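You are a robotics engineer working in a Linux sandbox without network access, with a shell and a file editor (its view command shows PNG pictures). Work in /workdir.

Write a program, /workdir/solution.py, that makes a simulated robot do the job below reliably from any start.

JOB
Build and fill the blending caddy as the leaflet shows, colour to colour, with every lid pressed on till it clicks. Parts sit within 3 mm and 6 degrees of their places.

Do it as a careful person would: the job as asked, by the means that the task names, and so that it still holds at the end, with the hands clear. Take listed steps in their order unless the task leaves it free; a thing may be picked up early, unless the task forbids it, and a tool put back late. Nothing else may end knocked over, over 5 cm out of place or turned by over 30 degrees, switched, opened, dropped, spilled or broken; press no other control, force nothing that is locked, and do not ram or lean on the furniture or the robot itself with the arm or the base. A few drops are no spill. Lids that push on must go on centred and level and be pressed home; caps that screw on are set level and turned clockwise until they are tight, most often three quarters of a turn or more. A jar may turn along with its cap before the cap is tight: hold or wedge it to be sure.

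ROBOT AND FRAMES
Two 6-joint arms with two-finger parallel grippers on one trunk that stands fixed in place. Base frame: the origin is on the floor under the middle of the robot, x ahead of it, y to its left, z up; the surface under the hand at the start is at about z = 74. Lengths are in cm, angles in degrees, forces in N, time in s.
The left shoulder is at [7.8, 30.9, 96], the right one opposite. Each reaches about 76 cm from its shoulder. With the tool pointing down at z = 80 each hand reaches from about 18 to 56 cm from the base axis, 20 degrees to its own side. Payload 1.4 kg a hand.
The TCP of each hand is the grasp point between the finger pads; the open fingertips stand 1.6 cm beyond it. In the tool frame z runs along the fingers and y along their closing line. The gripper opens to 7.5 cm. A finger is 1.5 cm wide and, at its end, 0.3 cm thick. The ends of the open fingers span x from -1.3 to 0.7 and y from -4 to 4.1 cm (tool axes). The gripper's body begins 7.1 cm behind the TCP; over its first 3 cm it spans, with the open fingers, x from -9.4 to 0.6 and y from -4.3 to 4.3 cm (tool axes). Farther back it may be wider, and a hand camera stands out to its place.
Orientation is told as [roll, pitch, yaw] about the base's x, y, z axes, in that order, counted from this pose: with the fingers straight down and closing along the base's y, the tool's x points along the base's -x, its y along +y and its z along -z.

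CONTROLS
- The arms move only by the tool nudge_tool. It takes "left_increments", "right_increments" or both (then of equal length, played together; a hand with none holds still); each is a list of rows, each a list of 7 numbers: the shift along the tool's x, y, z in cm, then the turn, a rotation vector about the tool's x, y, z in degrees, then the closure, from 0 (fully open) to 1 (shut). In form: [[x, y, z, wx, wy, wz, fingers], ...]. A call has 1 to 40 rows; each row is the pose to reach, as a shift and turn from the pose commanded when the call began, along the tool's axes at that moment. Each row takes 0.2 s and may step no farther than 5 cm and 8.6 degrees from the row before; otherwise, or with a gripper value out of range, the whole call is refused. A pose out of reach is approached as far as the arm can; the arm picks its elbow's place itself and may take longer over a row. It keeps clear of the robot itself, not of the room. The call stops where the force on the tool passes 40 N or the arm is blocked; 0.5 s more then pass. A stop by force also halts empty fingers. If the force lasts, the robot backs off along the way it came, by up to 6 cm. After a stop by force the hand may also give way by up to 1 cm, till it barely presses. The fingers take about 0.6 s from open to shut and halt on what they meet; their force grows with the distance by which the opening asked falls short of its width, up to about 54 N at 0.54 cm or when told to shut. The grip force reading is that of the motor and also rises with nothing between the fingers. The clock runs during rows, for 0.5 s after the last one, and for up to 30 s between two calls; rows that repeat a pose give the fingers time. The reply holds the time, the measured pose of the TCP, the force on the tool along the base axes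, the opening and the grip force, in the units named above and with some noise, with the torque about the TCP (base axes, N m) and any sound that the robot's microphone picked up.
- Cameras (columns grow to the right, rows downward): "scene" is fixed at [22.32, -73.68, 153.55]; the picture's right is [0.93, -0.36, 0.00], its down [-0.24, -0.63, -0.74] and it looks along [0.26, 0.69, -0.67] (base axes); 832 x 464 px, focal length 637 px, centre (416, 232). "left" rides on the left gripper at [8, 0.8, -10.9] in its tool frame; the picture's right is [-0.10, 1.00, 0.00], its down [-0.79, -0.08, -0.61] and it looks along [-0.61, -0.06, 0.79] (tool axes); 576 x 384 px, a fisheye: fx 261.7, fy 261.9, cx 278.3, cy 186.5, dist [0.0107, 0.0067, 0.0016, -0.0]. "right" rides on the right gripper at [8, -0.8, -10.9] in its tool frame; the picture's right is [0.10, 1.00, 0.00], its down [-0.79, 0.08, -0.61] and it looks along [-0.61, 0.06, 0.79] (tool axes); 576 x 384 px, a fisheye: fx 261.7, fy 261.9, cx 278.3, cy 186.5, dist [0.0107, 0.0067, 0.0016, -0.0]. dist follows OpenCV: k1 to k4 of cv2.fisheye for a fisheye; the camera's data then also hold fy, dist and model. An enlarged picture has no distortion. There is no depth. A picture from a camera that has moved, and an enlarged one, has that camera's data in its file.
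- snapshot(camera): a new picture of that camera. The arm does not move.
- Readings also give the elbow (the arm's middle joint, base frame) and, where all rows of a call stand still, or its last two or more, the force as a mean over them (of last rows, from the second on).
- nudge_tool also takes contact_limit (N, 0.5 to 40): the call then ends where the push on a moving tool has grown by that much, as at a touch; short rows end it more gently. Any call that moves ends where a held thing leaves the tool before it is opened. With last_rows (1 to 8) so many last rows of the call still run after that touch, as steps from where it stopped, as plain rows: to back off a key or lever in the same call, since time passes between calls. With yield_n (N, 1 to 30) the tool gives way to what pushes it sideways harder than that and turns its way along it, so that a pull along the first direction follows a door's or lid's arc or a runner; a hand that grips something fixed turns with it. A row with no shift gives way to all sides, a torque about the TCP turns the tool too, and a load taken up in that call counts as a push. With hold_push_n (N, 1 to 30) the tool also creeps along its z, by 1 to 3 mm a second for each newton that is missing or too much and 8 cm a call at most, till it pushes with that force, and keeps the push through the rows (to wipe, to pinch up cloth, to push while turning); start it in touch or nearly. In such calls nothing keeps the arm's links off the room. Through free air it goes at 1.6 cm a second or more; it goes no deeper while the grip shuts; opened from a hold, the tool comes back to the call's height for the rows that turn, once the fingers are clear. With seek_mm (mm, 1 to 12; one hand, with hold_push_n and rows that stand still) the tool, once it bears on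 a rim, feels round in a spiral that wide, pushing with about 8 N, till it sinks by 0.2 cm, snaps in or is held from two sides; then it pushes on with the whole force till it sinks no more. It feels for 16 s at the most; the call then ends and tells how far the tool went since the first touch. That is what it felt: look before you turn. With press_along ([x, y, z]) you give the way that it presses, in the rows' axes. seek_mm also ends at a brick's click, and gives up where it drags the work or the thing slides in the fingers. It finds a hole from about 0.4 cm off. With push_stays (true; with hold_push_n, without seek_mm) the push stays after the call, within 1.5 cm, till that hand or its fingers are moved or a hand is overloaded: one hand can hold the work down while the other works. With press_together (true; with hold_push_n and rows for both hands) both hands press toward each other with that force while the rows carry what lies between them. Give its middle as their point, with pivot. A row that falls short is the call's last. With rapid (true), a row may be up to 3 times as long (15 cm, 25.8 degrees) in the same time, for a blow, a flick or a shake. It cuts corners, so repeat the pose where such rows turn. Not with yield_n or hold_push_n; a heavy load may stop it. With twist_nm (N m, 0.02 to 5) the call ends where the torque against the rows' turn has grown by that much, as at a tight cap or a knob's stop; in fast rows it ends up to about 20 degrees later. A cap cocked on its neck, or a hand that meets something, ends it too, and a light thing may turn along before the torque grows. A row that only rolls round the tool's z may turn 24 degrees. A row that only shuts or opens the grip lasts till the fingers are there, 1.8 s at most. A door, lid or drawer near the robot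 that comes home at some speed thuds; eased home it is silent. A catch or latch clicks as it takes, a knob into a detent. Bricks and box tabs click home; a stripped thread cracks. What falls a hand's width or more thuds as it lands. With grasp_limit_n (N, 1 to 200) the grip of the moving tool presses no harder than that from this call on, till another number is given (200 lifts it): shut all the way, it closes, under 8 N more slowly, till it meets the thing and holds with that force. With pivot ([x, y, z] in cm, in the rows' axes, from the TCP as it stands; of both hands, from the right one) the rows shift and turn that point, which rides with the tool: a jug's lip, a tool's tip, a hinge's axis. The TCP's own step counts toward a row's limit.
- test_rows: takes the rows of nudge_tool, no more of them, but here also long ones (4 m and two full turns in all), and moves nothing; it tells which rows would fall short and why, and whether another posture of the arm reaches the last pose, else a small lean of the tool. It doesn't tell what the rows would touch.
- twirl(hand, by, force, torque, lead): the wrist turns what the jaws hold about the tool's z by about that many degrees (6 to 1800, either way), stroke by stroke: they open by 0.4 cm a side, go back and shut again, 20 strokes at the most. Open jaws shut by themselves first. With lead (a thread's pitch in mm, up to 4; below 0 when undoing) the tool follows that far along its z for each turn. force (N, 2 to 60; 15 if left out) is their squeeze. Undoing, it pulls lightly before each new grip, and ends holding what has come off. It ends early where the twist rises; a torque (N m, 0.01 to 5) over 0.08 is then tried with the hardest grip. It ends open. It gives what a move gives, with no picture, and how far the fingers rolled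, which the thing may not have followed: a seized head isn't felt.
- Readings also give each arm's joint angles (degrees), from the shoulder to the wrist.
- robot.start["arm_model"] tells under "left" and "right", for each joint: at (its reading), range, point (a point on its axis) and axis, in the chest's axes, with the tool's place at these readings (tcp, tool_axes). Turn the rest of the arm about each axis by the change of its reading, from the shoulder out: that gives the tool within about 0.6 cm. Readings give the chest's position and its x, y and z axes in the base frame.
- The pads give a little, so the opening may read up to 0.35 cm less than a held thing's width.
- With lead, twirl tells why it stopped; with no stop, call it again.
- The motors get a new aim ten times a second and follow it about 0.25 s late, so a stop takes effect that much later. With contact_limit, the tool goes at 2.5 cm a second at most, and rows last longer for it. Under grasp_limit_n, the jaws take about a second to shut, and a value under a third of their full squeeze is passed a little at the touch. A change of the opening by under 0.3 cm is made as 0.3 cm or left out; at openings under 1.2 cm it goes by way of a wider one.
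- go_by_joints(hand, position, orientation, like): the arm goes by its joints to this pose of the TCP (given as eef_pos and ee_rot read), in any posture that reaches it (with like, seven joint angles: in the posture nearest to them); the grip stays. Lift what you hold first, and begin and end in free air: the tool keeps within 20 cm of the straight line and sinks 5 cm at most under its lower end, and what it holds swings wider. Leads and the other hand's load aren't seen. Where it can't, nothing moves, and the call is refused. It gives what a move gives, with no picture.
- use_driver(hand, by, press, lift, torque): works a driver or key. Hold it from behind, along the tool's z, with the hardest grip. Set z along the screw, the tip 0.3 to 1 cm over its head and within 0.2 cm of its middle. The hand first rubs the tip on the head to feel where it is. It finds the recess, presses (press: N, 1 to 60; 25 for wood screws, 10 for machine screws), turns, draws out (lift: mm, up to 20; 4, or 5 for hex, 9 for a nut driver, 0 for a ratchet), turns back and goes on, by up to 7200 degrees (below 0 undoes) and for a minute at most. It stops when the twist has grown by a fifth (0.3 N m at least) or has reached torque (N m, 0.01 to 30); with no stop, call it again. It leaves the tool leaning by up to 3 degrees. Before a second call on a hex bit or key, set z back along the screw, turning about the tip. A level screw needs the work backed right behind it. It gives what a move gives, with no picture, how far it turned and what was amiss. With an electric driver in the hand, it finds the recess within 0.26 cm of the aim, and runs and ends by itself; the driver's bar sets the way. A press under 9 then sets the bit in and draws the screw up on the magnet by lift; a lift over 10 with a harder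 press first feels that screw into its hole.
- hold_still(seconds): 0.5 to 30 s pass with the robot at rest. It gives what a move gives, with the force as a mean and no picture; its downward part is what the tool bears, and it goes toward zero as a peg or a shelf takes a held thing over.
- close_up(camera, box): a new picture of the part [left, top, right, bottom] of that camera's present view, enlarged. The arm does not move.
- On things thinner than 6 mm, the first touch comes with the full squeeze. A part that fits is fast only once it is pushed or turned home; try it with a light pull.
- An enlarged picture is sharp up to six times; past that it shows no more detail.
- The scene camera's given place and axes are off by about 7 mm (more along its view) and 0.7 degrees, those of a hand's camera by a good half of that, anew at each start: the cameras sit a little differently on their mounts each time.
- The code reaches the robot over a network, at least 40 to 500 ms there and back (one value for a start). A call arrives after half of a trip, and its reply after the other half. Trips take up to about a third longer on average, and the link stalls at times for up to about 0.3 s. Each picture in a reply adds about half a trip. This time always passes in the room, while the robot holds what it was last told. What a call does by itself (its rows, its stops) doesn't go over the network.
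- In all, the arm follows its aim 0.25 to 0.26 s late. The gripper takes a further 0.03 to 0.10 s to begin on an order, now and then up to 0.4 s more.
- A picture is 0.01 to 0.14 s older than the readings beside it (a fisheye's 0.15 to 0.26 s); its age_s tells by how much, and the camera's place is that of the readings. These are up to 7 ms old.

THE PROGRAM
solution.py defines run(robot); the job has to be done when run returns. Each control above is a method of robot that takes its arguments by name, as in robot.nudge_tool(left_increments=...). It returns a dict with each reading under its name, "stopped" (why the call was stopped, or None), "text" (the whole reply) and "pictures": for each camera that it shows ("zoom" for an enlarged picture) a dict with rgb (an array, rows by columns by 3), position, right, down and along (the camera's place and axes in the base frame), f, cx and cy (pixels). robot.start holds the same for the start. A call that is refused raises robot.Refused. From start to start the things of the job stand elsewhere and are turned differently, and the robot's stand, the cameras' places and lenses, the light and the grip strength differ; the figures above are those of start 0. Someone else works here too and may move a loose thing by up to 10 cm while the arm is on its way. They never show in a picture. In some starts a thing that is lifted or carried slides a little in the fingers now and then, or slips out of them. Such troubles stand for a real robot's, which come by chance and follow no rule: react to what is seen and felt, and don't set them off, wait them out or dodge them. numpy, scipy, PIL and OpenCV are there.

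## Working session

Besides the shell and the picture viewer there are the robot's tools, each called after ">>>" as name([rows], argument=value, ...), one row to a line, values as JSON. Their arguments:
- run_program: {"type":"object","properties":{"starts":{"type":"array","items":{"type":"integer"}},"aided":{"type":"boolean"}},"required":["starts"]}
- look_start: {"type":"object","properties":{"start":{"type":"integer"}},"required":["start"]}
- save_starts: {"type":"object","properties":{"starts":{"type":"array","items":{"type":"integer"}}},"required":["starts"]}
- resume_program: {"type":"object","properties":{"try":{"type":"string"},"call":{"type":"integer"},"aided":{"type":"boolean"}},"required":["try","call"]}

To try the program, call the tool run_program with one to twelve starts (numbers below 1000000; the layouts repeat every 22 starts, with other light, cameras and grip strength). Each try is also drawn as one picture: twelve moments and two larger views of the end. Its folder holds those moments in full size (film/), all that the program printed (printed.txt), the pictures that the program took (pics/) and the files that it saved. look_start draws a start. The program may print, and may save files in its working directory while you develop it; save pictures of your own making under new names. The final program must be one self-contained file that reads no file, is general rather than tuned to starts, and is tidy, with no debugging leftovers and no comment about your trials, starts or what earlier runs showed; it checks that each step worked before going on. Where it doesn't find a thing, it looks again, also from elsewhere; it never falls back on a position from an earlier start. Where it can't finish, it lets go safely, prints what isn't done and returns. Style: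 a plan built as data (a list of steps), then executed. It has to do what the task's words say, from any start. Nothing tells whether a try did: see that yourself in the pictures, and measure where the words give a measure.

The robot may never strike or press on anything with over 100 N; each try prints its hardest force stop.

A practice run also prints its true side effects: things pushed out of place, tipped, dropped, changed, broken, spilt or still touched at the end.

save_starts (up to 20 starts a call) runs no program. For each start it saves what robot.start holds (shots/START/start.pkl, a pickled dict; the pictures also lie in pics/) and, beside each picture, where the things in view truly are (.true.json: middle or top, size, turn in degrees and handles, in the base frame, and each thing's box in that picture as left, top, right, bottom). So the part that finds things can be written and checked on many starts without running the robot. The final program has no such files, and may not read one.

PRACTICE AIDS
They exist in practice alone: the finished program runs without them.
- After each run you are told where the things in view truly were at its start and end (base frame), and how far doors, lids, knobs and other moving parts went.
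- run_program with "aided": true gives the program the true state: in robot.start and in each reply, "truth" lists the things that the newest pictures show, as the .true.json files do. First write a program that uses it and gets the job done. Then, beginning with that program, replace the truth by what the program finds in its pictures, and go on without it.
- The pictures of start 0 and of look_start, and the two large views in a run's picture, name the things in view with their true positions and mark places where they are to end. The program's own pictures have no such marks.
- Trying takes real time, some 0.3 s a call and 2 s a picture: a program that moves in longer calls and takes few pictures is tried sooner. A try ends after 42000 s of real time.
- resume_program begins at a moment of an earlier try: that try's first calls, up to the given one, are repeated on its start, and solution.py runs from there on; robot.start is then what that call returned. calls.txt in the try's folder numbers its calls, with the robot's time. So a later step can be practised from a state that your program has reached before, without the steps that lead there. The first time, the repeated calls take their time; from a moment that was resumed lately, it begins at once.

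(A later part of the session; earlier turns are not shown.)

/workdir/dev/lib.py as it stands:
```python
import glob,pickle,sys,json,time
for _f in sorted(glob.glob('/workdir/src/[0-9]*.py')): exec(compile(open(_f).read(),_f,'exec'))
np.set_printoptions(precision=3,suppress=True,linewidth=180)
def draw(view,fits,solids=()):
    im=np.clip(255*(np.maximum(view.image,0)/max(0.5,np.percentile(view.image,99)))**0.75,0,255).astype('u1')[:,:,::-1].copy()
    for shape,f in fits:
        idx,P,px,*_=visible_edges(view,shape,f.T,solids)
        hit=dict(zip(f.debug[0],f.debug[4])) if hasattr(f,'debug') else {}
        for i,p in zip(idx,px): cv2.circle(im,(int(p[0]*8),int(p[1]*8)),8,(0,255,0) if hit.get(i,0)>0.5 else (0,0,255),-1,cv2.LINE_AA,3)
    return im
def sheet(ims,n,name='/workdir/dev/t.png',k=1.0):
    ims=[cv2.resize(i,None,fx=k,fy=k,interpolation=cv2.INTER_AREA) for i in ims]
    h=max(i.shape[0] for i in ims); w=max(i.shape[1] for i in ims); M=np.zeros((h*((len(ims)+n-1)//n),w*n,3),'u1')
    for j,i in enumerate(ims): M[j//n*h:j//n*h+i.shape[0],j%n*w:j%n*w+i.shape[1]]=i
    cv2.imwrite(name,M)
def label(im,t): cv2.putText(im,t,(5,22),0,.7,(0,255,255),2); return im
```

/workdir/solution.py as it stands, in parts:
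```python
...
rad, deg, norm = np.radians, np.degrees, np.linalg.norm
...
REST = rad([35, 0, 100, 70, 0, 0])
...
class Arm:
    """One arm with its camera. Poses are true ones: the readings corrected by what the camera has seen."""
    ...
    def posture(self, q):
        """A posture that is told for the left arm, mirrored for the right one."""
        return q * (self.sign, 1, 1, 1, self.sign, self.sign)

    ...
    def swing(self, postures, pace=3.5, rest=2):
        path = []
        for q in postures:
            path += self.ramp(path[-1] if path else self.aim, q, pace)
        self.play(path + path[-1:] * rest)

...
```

```bash
cd /workdir; sed -E 's/left hand would fall short: //; s/; (no clear|another).*//; s/the arm would meet the robot.s //' runs/011_start0/printed.txt | head -14; cd dev; python - <<'E'
from lib import *
out,st=pickle.load(open('../runs/011_start0/log.pkl','rb')); print(out[0][3][:6],[round(o[2]['f']) for o in out],out[0][2]['rgb'].shape)
sheet([np.clip(255*(o[2]['rgb']/255.)**.7,0,255).astype('u1')[:,:,::-1] for o in out],4,k=.7)
E
```

```text
0 0 0 77 row 3 (row 3: body; short by 7.2 cm and 0.0 degrees
0 0 0 82 row 1, 3 (row 1: joint 4 at its end (1 is at the shoulder); short by 1.3 cm and 1.0 degrees
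0 0 0 90 row 1, 2 (row 1: joint 4 at its end (1 is at the shoulder); short by 13.9 cm and 11.0 degrees
0 0 15 77 row 3 (row 3: body; short by 7.0 cm and 0.0 degrees
0 0 15 82 row 3 (row 3: body; short by 7.1 cm and 0.0 degrees
0 0 15 90 row 1 (row 1: joint 4 at its end (1 is at the shoulder); short by 6.9 cm and 8.0 degrees
0 0 30 77 row 3 (row 3: body; short by 10.4 cm and 0.0 degrees
0 0 30 82 row 3 (row 3: body; short by 12.5 cm and 0.0 degrees
0 0 30 90 row 1, 3 (row 1: joint 4 at its end (1 is at the shoulder); short by 3.8 cm and 7.0 degrees
0 0 45 77 row 3 (row 3: body; short by 6.7 cm and 0.0 degrees
0 0 45 82 row 3 (row 3: body; short by 6.7 cm and 0.0 degrees
0 0 45 90 row 1 (row 1: joint 4 at its end (1 is at the shoulder); short by 2.8 cm and 10.0 degrees
0 -20 0 77 row 3 (row 3: body; short by 20.3 cm and 0.0 degrees
0 -20 0 82 row 3 (row 3: body; short by 8.7 cm and 0.0 degrees
['stopped', 'text', '1.19 times; it has an f, cx and cy of its own', 'pictures'] [312, 312, 312, 312, 312, 698, 312, 312, 312, 312, 312, 698] (576, 576, 3)
```

View /workdir/dev/t.png

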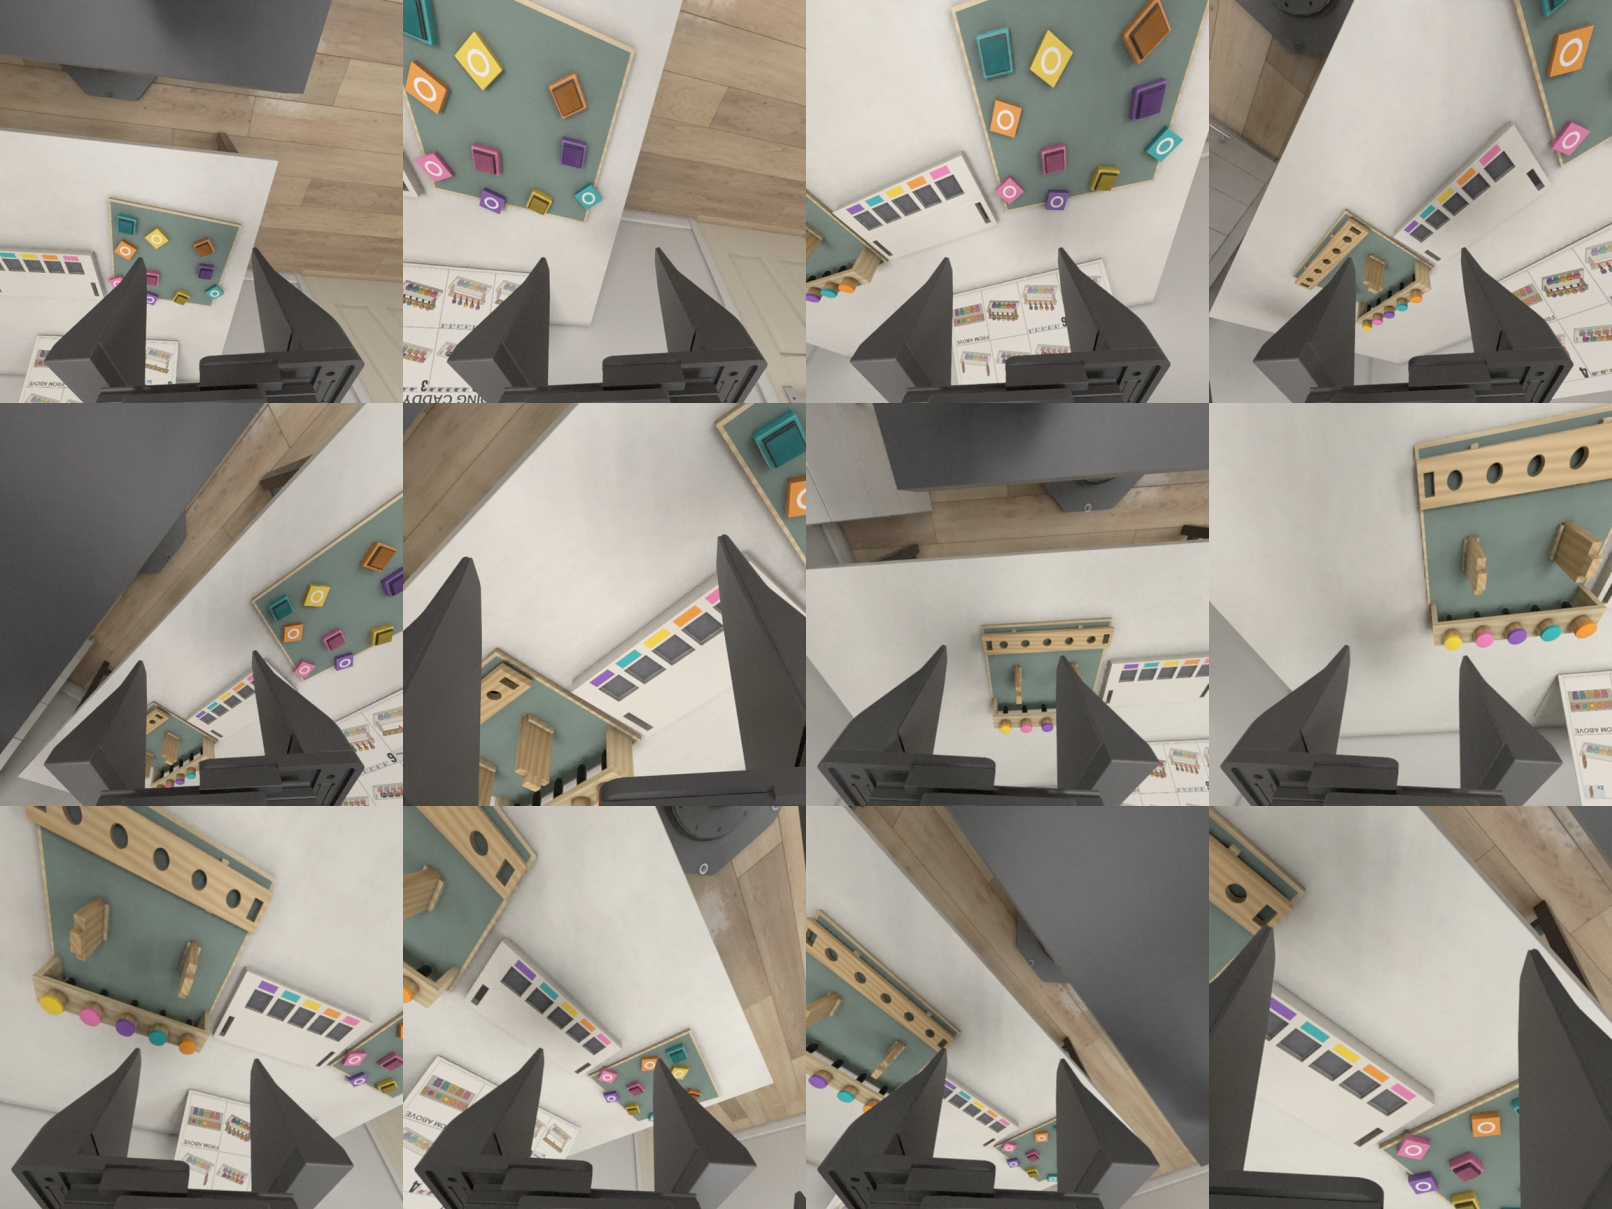

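```bash
cd /workdir; cat > dev/exp5.py <<'E'
import pickle
def run(robot):
    A=[Arm(robot,h) for h in('left','right')]; out=[]
    for a in A: a.swing([a.posture(REST)])
    for a in A:
        for k,q in enumerate(([25,8,84,85,0,0],[10,28,65,75,0,0],[-16,28,65,75,0,0],[-42,28,65,75,0,0],[-32,10,84,83,0,0])):
            a.swing([a.posture(rad(q))],rest=3)
            for box in ([[110,0,446,260]]+([[180,90,376,286]] if k in(2,3) else [])):
                r=robot.close_up(camera=a.side,box=box); out.append((a.side,{k:v for k,v in a.reply.items() if k!='pictures'},r['pictures']['zoom']))
        a.swing([a.posture(REST)])
    pickle.dump((out,robot.start),open('log.pkl','wb'))
E
cat src/*.py dev/exp5.py > solution.py
```

```text
(no output)
```

>>> run_program(starts=[1,2,3,4,6,7,8,9,10,11,12,13])

```text
start 1: the program ran to its end; ended at 39 s after 28 calls; force stops 0; side effects: none; picture: runs/012_start1/film.png
truly, at the start (base frame, cm): caddy base middle [50.0, 13.2, 75.0], turned -160.0 degrees; pink ink cube middle [46.7, 37.0, 75.9], turned 12.0 degrees; pink mini blender middle [57.5, -19.5, 80.0], turned -99.0 degrees; orange ink cube middle [50.0, 43.6, 75.9], turned -133.0 degrees; orange mini blender middle [59.7, -5.9, 80.0], turned -99.0 degrees; yellow ink cube middle [60.9, 42.1, 75.9], turned -110.0 degrees; yellow mini blender middle [56.7, -24.1, 80.0], turned -99.0 degrees; teal ink cube middle [41.8, 30.7, 75.9], turned -14.0 degrees; teal mini blender middle [59.0, -10.4, 80.0], turned -99.0 degrees; purple ink cube middle [39.7, 39.6, 75.9], turned -75.0 degrees; purple mini blender middle [58.2, -15.0, 80.0], turned -99.0 degrees; wooden upright middle [50.3, -7.6, 79.3], turned -99.0 degrees; wooden upright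 middle [48.4, -19.4, 79.3], turned -99.0 degrees; tool rail middle [41.2, -12.1, 76.2], turned -99.0 degrees; pink lid middle [56.7, 31.0, 75.4], turned -97.0 degrees; orange lid middle [58.7, 47.8, 75.4], turned 96.0 degrees
truly, at the end (base frame, cm): caddy base middle [50.0, 13.2, 75.0], turned -160.0 degrees; pink ink cube middle [46.7, 37.0, 75.9], turned 12.0 degrees; pink mini blender middle [57.5, -19.5, 80.0], turned -99.0 degrees; orange ink cube middle [50.0, 43.6, 75.9], turned -133.0 degrees; orange mini blender middle [59.7, -5.9, 80.0], turned -99.0 degrees; yellow ink cube middle [60.9, 42.1, 75.9], turned -110.0 degrees; yellow mini blender middle [56.7, -24.1, 80.0], turned -99.0 degrees; teal ink cube middle [41.8, 30.7, 75.9], turned -14.0 degrees; teal mini blender middle [59.0, -10.4, 80.0], turned -99.0 degrees; purple ink cube middle [39.7, 39.6, 75.9], turned -75.0 degrees; purple mini blender middle [58.2, -15.0, 80.0], turned -99.0 degrees; wooden upright middle [50.3, -7.6, 79.3], turned -99.0 degrees; wooden upright middle [48.4, -19.4, 79.3], turned -99.0 degrees; tool rail middle [41.2, -12.1, 76.2], turned -99.0 degrees; pink lid middle [56.7, 31.0, 75.4], turned -97.0 degrees; orange lid middle [58.7, 47.8, 75.4], turned 96.0 degrees

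start 2: the program ran to its end; ended at 42 s after 28 calls; force stops 0; side effects: none; picture: runs/012_start2/film.png
truly, at the start (base frame, cm): caddy base middle [51.7, 4.9, 75.0], turned -158.0 degrees; pink ink cube middle [34.9, 21.9, 75.5], turned -57.0 degrees; pink mini blender middle [57.5, -27.4, 80.0], turned -96.0 degrees; orange ink cube middle [50.6, 44.6, 75.9], turned -141.0 degrees; orange mini blender middle [59.0, -13.7, 80.0], turned -96.0 degrees; yellow ink cube middle [55.9, 34.1, 75.9], turned -177.0 degrees; yellow mini blender middle [57.0, -32.0, 80.0], turned -96.0 degrees; teal ink cube middle [43.1, 47.0, 75.9], turned -129.0 degrees; teal mini blender middle [58.5, -18.2, 80.0], turned -96.0 degrees; purple ink cube middle [45.0, 36.5, 75.9], turned 147.0 degrees; purple mini blender middle [58.0, -22.8, 80.0], turned -96.0 degrees; wooden upright middle [49.7, -15.9, 79.3], turned -96.0 degrees; wooden upright middle [48.4, -27.8, 79.3], turned -96.0 degrees; tool rail middle [40.8, -20.9, 76.2], turned -96.0 degrees; pink lid middle [56.0, 26.3, 75.4], turned -95.0 degrees; orange lid middle [43.5, 25.4, 75.4], turned -58.0 degrees
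truly, at the end (base frame, cm): caddy base middle [51.7, 4.9, 75.0], turned -158.0 degrees; pink ink cube middle [34.9, 21.9, 75.5], turned -57.0 degrees; pink mini blender middle [57.5, -27.4, 80.0], turned -96.0 degrees; orange ink cube middle [50.6, 44.6, 75.9], turned -141.0 degrees; orange mini blender middle [59.0, -13.7, 80.0], turned -96.0 degrees; yellow ink cube middle [55.9, 34.1, 75.9], turned -177.0 degrees; yellow mini blender middle [57.0, -32.0, 80.0], turned -96.0 degrees; teal ink cube middle [43.1, 47.0, 75.9], turned -129.0 degrees; teal mini blender middle [58.5, -18.2, 80.0], turned -96.0 degrees; purple ink cube middle [45.0, 36.5, 75.9], turned 147.0 degrees; purple mini blender middle [58.0, -22.8, 80.0], turned -96.0 degrees; wooden upright middle [49.7, -15.9, 79.3], turned -96.0 degrees; wooden upright middle [48.4, -27.8, 79.3], turned -96.0 degrees; tool rail middle [40.8, -20.9, 76.2], turned -96.0 degrees; pink lid middle [56.0, 26.3, 75.4], turned -95.0 degrees; orange lid middle [43.5, 25.4, 75.4], turned -58.0 degrees

start 3: the program ran to its end; ended at 37 s after 28 calls; force stops 0; side effects: none; picture: runs/012_start3/film.png
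truly, at the start (base frame, cm): caddy base middle [50.3, 6.2, 75.0], turned 158.0 degrees; pink ink cube middle [43.2, 32.1, 75.9], turned -63.0 degrees; pink mini blender middle [55.0, -29.9, 80.0], turned -103.0 degrees; orange ink cube middle [41.0, 40.7, 75.9], turned -110.0 degrees; orange mini blender middle [58.1, -16.5, 80.0], turned -103.0 degrees; yellow ink cube middle [51.4, 47.1, 75.9], turned -3.0 degrees; yellow mini blender middle [53.9, -34.4, 80.0], turned -103.0 degrees; teal ink cube middle [50.6, 29.3, 75.9], turned 155.0 degrees; teal mini blender middle [57.0, -21.0, 80.0], turned -103.0 degrees; purple ink cube middle [54.8, 39.1, 75.9], turned -21.0 degrees; purple mini blender middle [56.0, -25.5, 80.0], turned -103.0 degrees; wooden upright middle [48.6, -17.6, 79.3], turned -103.0 degrees; wooden upright middle [45.9, -29.3, 79.3], turned -103.0 degrees; tool rail middle [39.1, -21.6, 76.2], turned -103.0 degrees; pink lid middle [35.8, 31.7, 75.4], turned 151.0 degrees; orange lid middle [50.3, 23.5, 75.4], turned 79.0 degrees
truly, at the end (base frame, cm): caddy base middle [50.3, 6.2, 75.0], turned 158.0 degrees; pink ink cube middle [43.2, 32.1, 75.9], turned -63.0 degrees; pink mini blender middle [55.0, -29.9, 80.0], turned -103.0 degrees; orange ink cube middle [41.0, 40.7, 75.9], turned -110.0 degrees; orange mini blender middle [58.1, -16.5, 80.0], turned -103.0 degrees; yellow ink cube middle [51.4, 47.1, 75.9], turned -3.0 degrees; yellow mini blender middle [53.9, -34.4, 80.0], turned -103.0 degrees; teal ink cube middle [50.6, 29.3, 75.9], turned 155.0 degrees; teal mini blender middle [57.0, -21.0, 80.0], turned -103.0 degrees; purple ink cube middle [54.8, 39.1, 75.9], turned -21.0 degrees; purple mini blender middle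 [56.0, -25.5, 80.0], turned -103.0 degrees; wooden upright middle [48.6, -17.6, 79.3], turned -103.0 degrees; wooden upright middle [45.9, -29.3, 79.3], turned -103.0 degrees; tool rail middle [39.1, -21.6, 76.2], turned -103.0 degrees; pink lid middle [35.8, 31.7, 75.4], turned 151.0 degrees; orange lid middle [50.3, 23.5, 75.4], turned 79.0 degrees

start 4: the program ran to its end; ended at 51 s after 28 calls; force stops 0; side effects: none; picture: runs/012_start4/film.png
truly, at the start (base frame, cm): caddy base middle [49.6, -3.7, 75.0], turned -97.0 degrees; pink ink cube middle [51.5, 36.9, 75.9], turned -68.0 degrees; pink mini blender middle [57.3, -43.5, 80.0], turned -97.0 degrees; orange ink cube middle [38.5, 29.6, 75.9], turned -10.0 degrees; orange mini blender middle [59.1, -29.8, 80.0], turned -97.0 degrees; yellow ink cube middle [41.9, 15.5, 75.9], turned -113.0 degrees; yellow mini blender middle [56.7, -48.1, 80.0], turned -97.0 degrees; teal ink cube middle [44.5, 35.5, 75.9], turned -163.0 degrees; teal mini blender middle [58.5, -34.4, 80.0], turned -97.0 degrees; purple ink cube middle [34.5, 23.9, 75.5], turned 18.0 degrees; purple mini blender middle [57.9, -38.9, 80.0], turned -97.0 degrees; wooden upright middle [49.7, -31.8, 79.3], turned -97.0 degrees; wooden upright middle [48.2, -43.7, 79.3], turned -97.0 degrees; tool rail middle [40.7, -36.7, 76.2], turned -97.0 degrees; pink lid middle [54.1, 15.1, 75.4], turned -130.0 degrees; orange lid middle [37.0, 38.0, 75.1], turned 106.0 degrees
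truly, at the end (base frame, cm): caddy base middle [49.6, -3.7, 75.0], turned -97.0 degrees; pink ink cube middle [51.5, 36.9, 75.9], turned -68.0 degrees; pink mini blender middle [57.3, -43.5, 80.0], turned -97.0 degrees; orange ink cube middle [38.5, 29.6, 75.9], turned -10.0 degrees; orange mini blender middle [59.1, -29.8, 80.0], turned -97.0 degrees; yellow ink cube middle [41.9, 15.5, 75.9], turned -113.0 degrees; yellow mini blender middle [56.7, -48.1, 80.0], turned -97.0 degrees; teal ink cube middle [44.5, 35.5, 75.9], turned -163.0 degrees; teal mini blender middle [58.5, -34.4, 80.0], turned -97.0 degrees; purple ink cube middle [34.5, 23.9, 75.5], turned 18.0 degrees; purple mini blender middle [57.9, -38.9, 80.0], turned -97.0 degrees; wooden upright middle [49.7, -31.8, 79.3], turned -97.0 degrees; wooden upright middle [48.2, -43.7, 79.3], turned -97.0 degrees; tool rail middle [40.7, -36.7, 76.2], turned -97.0 degrees; pink lid middle [54.1, 15.1, 75.4], turned -130.0 degrees; orange lid middle [37.0, 38.0, 75.1], turned 106.0 degrees

start 6: the program ran to its end; ended at 52 s after 28 calls; force stops 0; side effects: none; picture: runs/012_start6/film.png
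truly, at the start (base frame, cm): caddy base middle [48.7, 11.6, 75.0], turned -90.0 degrees; pink ink cube middle [43.0, 37.3, 75.9], turned -86.0 degrees; pink mini blender middle [51.5, -20.9, 80.0], turned -90.0 degrees; orange ink cube middle [30.1, 49.5, 75.7], turned 121.0 degrees; orange mini blender middle [51.5, -7.1, 80.0], turned -90.0 degrees; yellow ink cube middle [42.0, 31.7, 75.9], turned -83.0 degrees; yellow mini blender middle [51.5, -25.5, 80.0], turned -90.0 degrees; teal ink cube middle [55.9, 35.6, 75.7], turned 45.0 degrees; teal mini blender middle [51.5, -11.7, 80.0], turned -90.0 degrees; purple ink cube middle [40.4, 44.7, 75.9], turned -110.0 degrees; purple mini blender middle [51.5, -16.3, 80.0], turned -90.0 degrees; wooden upright middle [42.5, -10.3, 79.3], turned -90.0 degrees; wooden upright middle [42.5, -22.3, 79.3], turned -90.0 degrees; tool rail middle [34.2, -16.3, 76.2], turned -90.0 degrees; pink lid middle [53.8, 28.9, 75.4], turned 137.0 degrees; orange lid middle [31.5, 27.4, 75.1], turned 166.0 degrees
truly, at the end (base frame, cm): caddy base middle [48.7, 11.6, 75.0], turned -90.0 degrees; pink ink cube middle [43.0, 37.3, 75.9], turned -86.0 degrees; pink mini blender middle [51.5, -20.9, 80.0], turned -90.0 degrees; orange ink cube middle [30.1, 49.5, 75.7], turned 121.0 degrees; orange mini blender middle [51.5, -7.1, 80.0], turned -90.0 degrees; yellow ink cube middle [42.0, 31.7, 75.9], turned -83.0 degrees; yellow mini blender middle [51.5, -25.5, 80.0], turned -90.0 degrees; teal ink cube middle [55.9, 35.6, 75.7], turned 45.0 degrees; teal mini blender middle [51.5, -11.7, 80.0], turned -90.0 degrees; purple ink cube middle [40.4, 44.7, 75.9], turned -110.0 degrees; purple mini blender middle [51.5, -16.3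, 80.0], turned -90.0 degrees; wooden upright middle [42.5, -10.3, 79.3], turned -90.0 degrees; wooden upright middle [42.5, -22.3, 79.3], turned -90.0 degrees; tool rail middle [34.2, -16.3, 76.2], turned -90.0 degrees; pink lid middle [53.8, 28.9, 75.4], turned 137.0 degrees; orange lid middle [31.5, 27.4, 75.1], turned 166.0 degrees

start 7: the program ran to its end; ended at 39 s after 28 calls; force stops 0; side effects: none; picture: runs/012_start7/film.png
truly, at the start (base frame, cm): caddy base middle [47.3, 7.2, 75.0], turned -92.0 degrees; pink ink cube middle [53.3, 48.5, 75.8], turned 39.0 degrees; pink mini blender middle [52.5, -33.8, 80.0], turned -104.0 degrees; orange ink cube middle [36.6, 39.2, 75.9], turned 45.0 degrees; orange mini blender middle [56.0, -20.4, 80.0], turned -104.0 degrees; yellow ink cube middle [51.0, 38.3, 75.9], turned -86.0 degrees; yellow mini blender middle [51.4, -38.3, 80.0], turned -104.0 degrees; teal ink cube middle [30.9, 22.8, 75.8], turned 44.0 degrees; teal mini blender middle [54.8, -24.9, 80.0], turned -104.0 degrees; purple ink cube middle [28.0, 39.0, 75.0], turned -102.0 degrees; purple mini blender middle [53.7, -29.4, 80.0], turned -104.0 degrees; wooden upright middle [46.4, -21.3, 79.3], turned -104.0 degrees; wooden upright middle [43.5, -32.9, 79.3], turned -104.0 degrees; tool rail middle [36.9, -25.1, 76.2], turned -104.0 degrees; pink lid middle [54.3, 27.2, 75.4], turned -97.0 degrees; orange lid middle [43.5, 26.0, 75.4], turned -85.0 degrees
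truly, at the end (base frame, cm): caddy base middle [47.3, 7.2, 75.0], turned -92.0 degrees; pink ink cube middle [53.3, 48.5, 75.8], turned 39.0 degrees; pink mini blender middle [52.5, -33.8, 80.0], turned -104.0 degrees; orange ink cube middle [36.6, 39.2, 75.9], turned 45.0 degrees; orange mini blender middle [56.0, -20.4, 80.0], turned -104.0 degrees; yellow ink cube middle [51.0, 38.3, 75.9], turned -86.0 degrees; yellow mini blender middle [51.4, -38.3, 80.0], turned -104.0 degrees; teal ink cube middle [30.9, 22.8, 75.8], turned 44.0 degrees; teal mini blender middle [54.8, -24.9, 80.0], turned -104.0 degrees; purple ink cube middle [28.0, 39.0, 75.0], turned -102.0 degrees; purple mini blender middle [53.7, -29.4, 80.0], turned -104.0 degrees; wooden upright middle [46.4, -21.3, 79.3], turned -104.0 degrees; wooden upright middle [43.5, -32.9, 79.3], turned -104.0 degrees; tool rail middle [36.9, -25.1, 76.2], turned -104.0 degrees; orange lid middle [43.5, 26.0, 75.4], turned -85.0 degrees; yellow lid middle [35.3, 31.7, 75.4], turned -82.0 degrees

start 8: the program ran to its end; ended at 41 s after 28 calls; force stops 0; side effects: none; picture: runs/012_start8/film.png
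truly, at the start (base frame, cm): caddy base middle [39.8, -1.9, 75.0], turned -164.0 degrees; pink ink cube middle [34.7, 43.4, 75.7], turned -24.0 degrees; pink mini blender middle [45.8, -36.7, 80.0], turned -105.0 degrees; orange ink cube middle [26.9, 38.7, 75.9], turned -66.0 degrees; orange mini blender middle [49.4, -23.3, 80.0], turned -105.0 degrees; yellow ink cube middle [39.8, 40.5, 75.9], turned 89.0 degrees; yellow mini blender middle [44.6, -41.1, 80.0], turned -105.0 degrees; teal ink cube middle [29.9, 21.1, 75.9], turned -96.0 degrees; teal mini blender middle [48.2, -27.8, 80.0], turned -105.0 degrees; purple ink cube middle [28.6, 29.5, 75.9], turned 149.0 degrees; purple mini blender middle [47.0, -32.2, 80.0], turned -105.0 degrees; wooden upright middle [39.9, -24.1, 79.3], turned -105.0 degrees; wooden upright middle [36.7, -35.7, 79.3], turned -105.0 degrees; tool rail middle [30.3, -27.7, 76.2], turned -105.0 degrees; pink lid middle [47.1, 22.0, 75.4], turned -128.0 degrees; orange lid middle [39.4, 18.1, 75.4], turned 4.0 degrees
truly, at the end (base frame, cm): caddy base middle [39.8, -1.9, 75.0], turned -164.0 degrees; pink ink cube middle [34.7, 43.4, 75.7], turned -24.0 degrees; pink mini blender middle [45.8, -36.7, 80.0], turned -105.0 degrees; orange ink cube middle [26.9, 38.7, 75.9], turned -66.0 degrees; orange mini blender middle [49.4, -23.3, 80.0], turned -105.0 degrees; yellow ink cube middle [39.8, 40.5, 75.9], turned 89.0 degrees; yellow mini blender middle [44.6, -41.1, 80.0], turned -105.0 degrees; teal ink cube middle [29.9, 21.1, 75.9], turned -96.0 degrees; teal mini blender middle [48.2, -27.8, 80.0], turned -105.0 degrees; purple ink cube middle [28.6, 29.5, 75.9], turned 149.0 degrees; purple mini blender middle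 [47.0, -32.2, 80.0], turned -105.0 degrees; wooden upright middle [39.9, -24.1, 79.3], turned -105.0 degrees; wooden upright middle [36.7, -35.7, 79.3], turned -105.0 degrees; tool rail middle [30.3, -27.7, 76.2], turned -105.0 degrees; pink lid middle [47.1, 22.0, 75.4], turned -128.0 degrees; orange lid middle [39.4, 18.1, 75.4], turned 4.0 degrees

start 9: the program ran to its end; ended at 40 s after 28 calls; force stops 0; side effects: none; picture: runs/012_start9/film.png
truly, at the start (base frame, cm): caddy base middle [50.9, -1.8, 75.0], turned -165.0 degrees; pink ink cube middle [45.4, 17.3, 75.9], turned 2.0 degrees; pink mini blender middle [54.9, -44.1, 80.0], turned -109.0 degrees; orange ink cube middle [43.8, 33.2, 75.9], turned -23.0 degrees; orange mini blender middle [59.3, -31.0, 80.0], turned -109.0 degrees; yellow ink cube middle [60.2, 23.0, 75.5], turned -93.0 degrees; yellow mini blender middle [53.4, -48.4, 80.0], turned -109.0 degrees; teal ink cube middle [38.6, 16.0, 75.9], turned -95.0 degrees; teal mini blender middle [57.9, -35.3, 80.0], turned -109.0 degrees; purple ink cube middle [54.3, 26.4, 75.9], turned 82.0 degrees; purple mini blender middle [56.4, -39.7, 80.0], turned -109.0 degrees; wooden upright middle [49.8, -31.1, 79.3], turned -109.0 degrees; wooden upright middle [45.9, -42.5, 79.3], turned -109.0 degrees; tool rail middle [40.0, -34.1, 76.2], turned -109.0 degrees; pink lid middle [53.7, 12.9, 75.4], turned 172.0 degrees; orange lid middle [59.7, 29.9, 75.2], turned -91.0 degrees
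truly, at the end (base frame, cm): caddy base middle [50.9, -1.8, 75.0], turned -165.0 degrees; pink ink cube middle [45.4, 17.3, 75.9], turned 2.0 degrees; pink mini blender middle [54.9, -44.1, 80.0], turned -109.0 degrees; orange ink cube middle [43.8, 33.2, 75.9], turned -23.0 degrees; orange mini blender middle [59.3, -31.0, 80.0], turned -109.0 degrees; yellow ink cube middle [60.2, 23.0, 75.5], turned -93.0 degrees; yellow mini blender middle [53.4, -48.4, 80.0], turned -109.0 degrees; teal ink cube middle [38.6, 16.0, 75.9], turned -95.0 degrees; teal mini blender middle [57.9, -35.3, 80.0], turned -109.0 degrees; purple ink cube middle [54.3, 26.4, 75.9], turned 82.0 degrees; purple mini blender middle [56.4, -39.7, 80.0], turned -109.0 degrees; wooden upright middle [49.8, -31.1, 79.3], turned -109.0 degrees; wooden upright middle [45.9, -42.5, 79.3], turned -109.0 degrees; tool rail middle [40.0, -34.1, 76.2], turned -109.0 degrees; pink lid middle [53.7, 12.9, 75.4], turned 172.0 degrees; orange lid middle [59.7, 29.9, 75.2], turned -91.0 degrees

start 10: the program ran to its end; ended at 44 s after 28 calls; force stops 0; side effects: none; picture: runs/012_start10/film.png
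truly, at the start (base frame, cm): caddy base middle [49.1, 1.7, 75.0], turned -102.0 degrees; pink ink cube middle [47.9, 24.6, 75.9], turned -100.0 degrees; pink mini blender middle [51.5, -30.9, 80.0], turned -90.0 degrees; orange ink cube middle [43.5, 39.1, 75.9], turned 94.0 degrees; orange mini blender middle [51.5, -17.1, 80.0], turned -90.0 degrees; yellow ink cube middle [53.7, 33.7, 75.9], turned -89.0 degrees; yellow mini blender middle [51.5, -35.5, 80.0], turned -90.0 degrees; teal ink cube middle [40.7, 21.4, 75.9], turned 101.0 degrees; teal mini blender middle [51.5, -21.7, 80.0], turned -90.0 degrees; purple ink cube middle [30.1, 35.2, 75.0], turned -87.0 degrees; purple mini blender middle [51.5, -26.3, 80.0], turned -90.0 degrees; wooden upright middle [42.5, -20.3, 79.3], turned -90.0 degrees; wooden upright middle [42.5, -32.3, 79.3], turned -90.0 degrees; tool rail middle [34.2, -26.3, 76.2], turned -90.0 degrees; pink lid middle [55.6, 19.7, 75.4], turned 126.0 degrees; orange lid middle [36.8, 26.7, 75.4], turned 173.0 degrees
truly, at the end (base frame, cm): caddy base middle [49.1, 1.7, 75.0], turned -102.0 degrees; pink ink cube middle [47.9, 24.6, 75.9], turned -100.0 degrees; pink mini blender middle [51.5, -30.9, 80.0], turned -90.0 degrees; orange ink cube middle [43.5, 39.1, 75.9], turned 94.0 degrees; orange mini blender middle [51.5, -17.1, 80.0], turned -90.0 degrees; yellow ink cube middle [53.7, 33.7, 75.9], turned -89.0 degrees; yellow mini blender middle [51.5, -35.5, 80.0], turned -90.0 degrees; teal ink cube middle [40.7, 21.4, 75.9], turned 101.0 degrees; teal mini blender middle [51.5, -21.7, 80.0], turned -90.0 degrees; purple ink cube middle [30.1, 35.2, 75.0], turned -87.0 degrees; purple mini blender middle [51.5, -26.3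, 80.0], turned -90.0 degrees; wooden upright middle [42.5, -20.3, 79.3], turned -90.0 degrees; wooden upright middle [42.5, -32.3, 79.3], turned -90.0 degrees; tool rail middle [34.2, -26.3, 76.2], turned -90.0 degrees; pink lid middle [55.6, 19.7, 75.4], turned 126.0 degrees; orange lid middle [36.8, 26.7, 75.4], turned 173.0 degrees

start 11: the program ran to its end; ended at 41 s after 28 calls; force stops 0; side effects: none; picture: runs/012_start11/film.png
truly, at the start (base frame, cm): caddy base middle [49.7, 11.6, 75.0], turned -82.0 degrees; pink ink cube middle [43.0, 37.3, 75.9], turned -86.0 degrees; pink mini blender middle [52.2, -25.4, 80.0], turned -96.0 degrees; orange ink cube middle [31.3, 44.7, 75.9], turned 79.0 degrees; orange mini blender middle [53.5, -11.6, 80.0], turned -96.0 degrees; yellow ink cube middle [54.1, 39.2, 75.9], turned -117.0 degrees; yellow mini blender middle [51.7, -29.9, 80.0], turned -96.0 degrees; teal ink cube middle [35.7, 30.3, 75.9], turned -46.0 degrees; teal mini blender middle [53.1, -16.2, 80.0], turned -96.0 degrees; purple ink cube middle [36.5, 43.4, 75.9], turned 166.0 degrees; purple mini blender middle [52.6, -20.8, 80.0], turned -96.0 degrees; wooden upright middle [44.2, -13.9, 79.3], turned -96.0 degrees; wooden upright middle [43.1, -25.9, 79.3], turned -96.0 degrees; tool rail middle [35.4, -19.1, 76.2], turned -96.0 degrees; pink lid middle [33.8, 36.5, 75.4], turned 126.0 degrees; orange lid middle [30.3, 51.8, 75.2], turned -128.0 degrees
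truly, at the end (base frame, cm): caddy base middle [49.7, 11.6, 75.0], turned -82.0 degrees; pink ink cube middle [43.0, 37.3, 75.9], turned -86.0 degrees; pink mini blender middle [52.2, -25.4, 80.0], turned -96.0 degrees; orange ink cube middle [31.3, 44.7, 75.9], turned 79.0 degrees; orange mini blender middle [53.5, -11.6, 80.0], turned -96.0 degrees; yellow ink cube middle [54.1, 39.2, 75.9], turned -117.0 degrees; yellow mini blender middle [51.7, -29.9, 80.0], turned -96.0 degrees; teal ink cube middle [35.7, 30.3, 75.9], turned -46.0 degrees; teal mini blender middle [53.1, -16.2, 80.0], turned -96.0 degrees; purple ink cube middle [36.5, 43.4, 75.9], turned 166.0 degrees; purple mini blender middle [52.6, -20.8, 80.0], turned -96.0 degrees; wooden upright middle [44.2, -13.9, 79.3], turned -96.0 degrees; wooden upright middle [43.1, -25.9, 79.3], turned -96.0 degrees; tool rail middle [35.4, -19.1, 76.2], turned -96.0 degrees; pink lid middle [33.8, 36.5, 75.4], turned 126.0 degrees; orange lid middle [30.3, 51.8, 75.2], turned -128.0 degrees

start 12: the program ran to its end; ended at 49 s after 28 calls; force stops 0; side effects: none; picture: runs/012_start12/film.png
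truly, at the start (base frame, cm): caddy base middle [45.7, -6.8, 75.0], turned 174.0 degrees; pink ink cube middle [44.6, 35.5, 75.9], turned -75.0 degrees; pink mini blender middle [51.1, -41.0, 80.0], turned -104.0 degrees; orange ink cube middle [32.5, 29.5, 75.9], turned 146.0 degrees; orange mini blender middle [54.5, -27.6, 80.0], turned -104.0 degrees; yellow ink cube middle [55.9, 28.9, 75.9], turned 0.0 degrees; yellow mini blender middle [50.0, -45.4, 80.0], turned -104.0 degrees; teal ink cube middle [31.7, 12.0, 75.6], turned -42.0 degrees; teal mini blender middle [53.4, -32.1, 80.0], turned -104.0 degrees; purple ink cube middle [39.6, 28.5, 75.9], turned -70.0 degrees; purple mini blender middle [52.2, -36.5, 80.0], turned -104.0 degrees; wooden upright middle [45.0, -28.5, 79.3], turned -104.0 degrees; wooden upright middle [42.0, -40.1, 79.3], turned -104.0 degrees; tool rail middle [35.5, -32.3, 76.2], turned -104.0 degrees; pink lid middle [53.2, 13.7, 75.4], turned -65.0 degrees; orange lid middle [44.9, 15.8, 75.4], turned -85.0 degrees
truly, at the end (base frame, cm): caddy base middle [45.7, -6.8, 75.0], turned 174.0 degrees; pink ink cube middle [44.6, 35.5, 75.9], turned -75.0 degrees; pink mini blender middle [51.1, -41.0, 80.0], turned -104.0 degrees; orange ink cube middle [32.5, 29.5, 75.9], turned 146.0 degrees; orange mini blender middle [54.5, -27.6, 80.0], turned -104.0 degrees; yellow ink cube middle [55.9, 28.9, 75.9], turned 0.0 degrees; yellow mini blender middle [50.0, -45.4, 80.0], turned -104.0 degrees; teal ink cube middle [31.7, 12.0, 75.6], turned -42.0 degrees; teal mini blender middle [53.4, -32.1, 80.0], turned -104.0 degrees; purple ink cube middle [39.6, 28.5, 75.9], turned -70.0 degrees; purple mini blender middle [52.2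, -36.5, 80.0], turned -104.0 degrees; wooden upright middle [45.0, -28.5, 79.3], turned -104.0 degrees; wooden upright middle [42.0, -40.1, 79.3], turned -104.0 degrees; tool rail middle [35.5, -32.3, 76.2], turned -104.0 degrees; pink lid middle [53.2, 13.7, 75.4], turned -65.0 degrees; orange lid middle [44.9, 15.8, 75.4], turned -85.0 degrees

start 13: the program ran to its end; ended at 52 s after 28 calls; force stops 0; side effects: none; picture: runs/012_start13/film.png
truly, at the start (base frame, cm): caddy base middle [37.4, 7.6, 75.0], turned 6.0 degrees; pink ink cube middle [37.4, 35.2, 75.9], turned 105.0 degrees; pink mini blender middle [47.3, -22.3, 80.0], turned -95.0 degrees; orange ink cube middle [23.9, 47.1, 75.6], turned 143.0 degrees; orange mini blender middle [48.5, -8.6, 80.0], turned -95.0 degrees; yellow ink cube middle [31.8, 50.4, 75.9], turned -111.0 degrees; yellow mini blender middle [46.9, -26.9, 80.0], turned -95.0 degrees; teal ink cube middle [25.9, 29.1, 75.9], turned 21.0 degrees; teal mini blender middle [48.1, -13.2, 80.0], turned -95.0 degrees; purple ink cube middle [37.3, 47.5, 75.9], turned 174.0 degrees; purple mini blender middle [47.7, -17.7, 80.0], turned -95.0 degrees; wooden upright middle [39.3, -10.9, 79.3], turned -95.0 degrees; wooden upright middle [38.2, -22.9, 79.3], turned -95.0 degrees; tool rail middle [30.5, -16.2, 76.2], turned -95.0 degrees; pink lid middle [46.3, 42.0, 75.4], turned -119.0 degrees; orange lid middle [40.0, 52.5, 75.3], turned -16.0 degrees
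truly, at the end (base frame, cm): caddy base middle [37.4, 7.6, 75.0], turned 6.0 degrees; pink ink cube middle [37.4, 35.2, 75.9], turned 105.0 degrees; pink mini blender middle [47.3, -22.3, 80.0], turned -95.0 degrees; orange ink cube middle [23.9, 47.1, 75.6], turned 143.0 degrees; orange mini blender middle [48.5, -8.6, 80.0], turned -95.0 degrees; yellow ink cube middle [31.8, 50.4, 75.9], turned -111.0 degrees; yellow mini blender middle [46.9, -26.9, 80.0], turned -95.0 degrees; teal ink cube middle [25.9, 29.1, 75.9], turned 21.0 degrees; teal mini blender middle [48.1, -13.2, 80.0], turned -95.0 degrees; purple ink cube middle [37.3, 47.5, 75.9], turned 174.0 degrees; purple mini blender middle [47.7, -17.7, 80.0], turned -95.0 degrees; wooden upright middle [39.3, -10.9, 79.3], turned -95.0 degrees; wooden upright middle [38.2, -22.9, 79.3], turned -95.0 degrees; tool rail middle [30.5, -16.2, 76.2], turned -95.0 degrees; pink lid middle [46.3, 42.0, 75.4], turned -119.0 degrees; orange lid middle [40.0, 52.5, 75.3], turned -16.0 degrees
```

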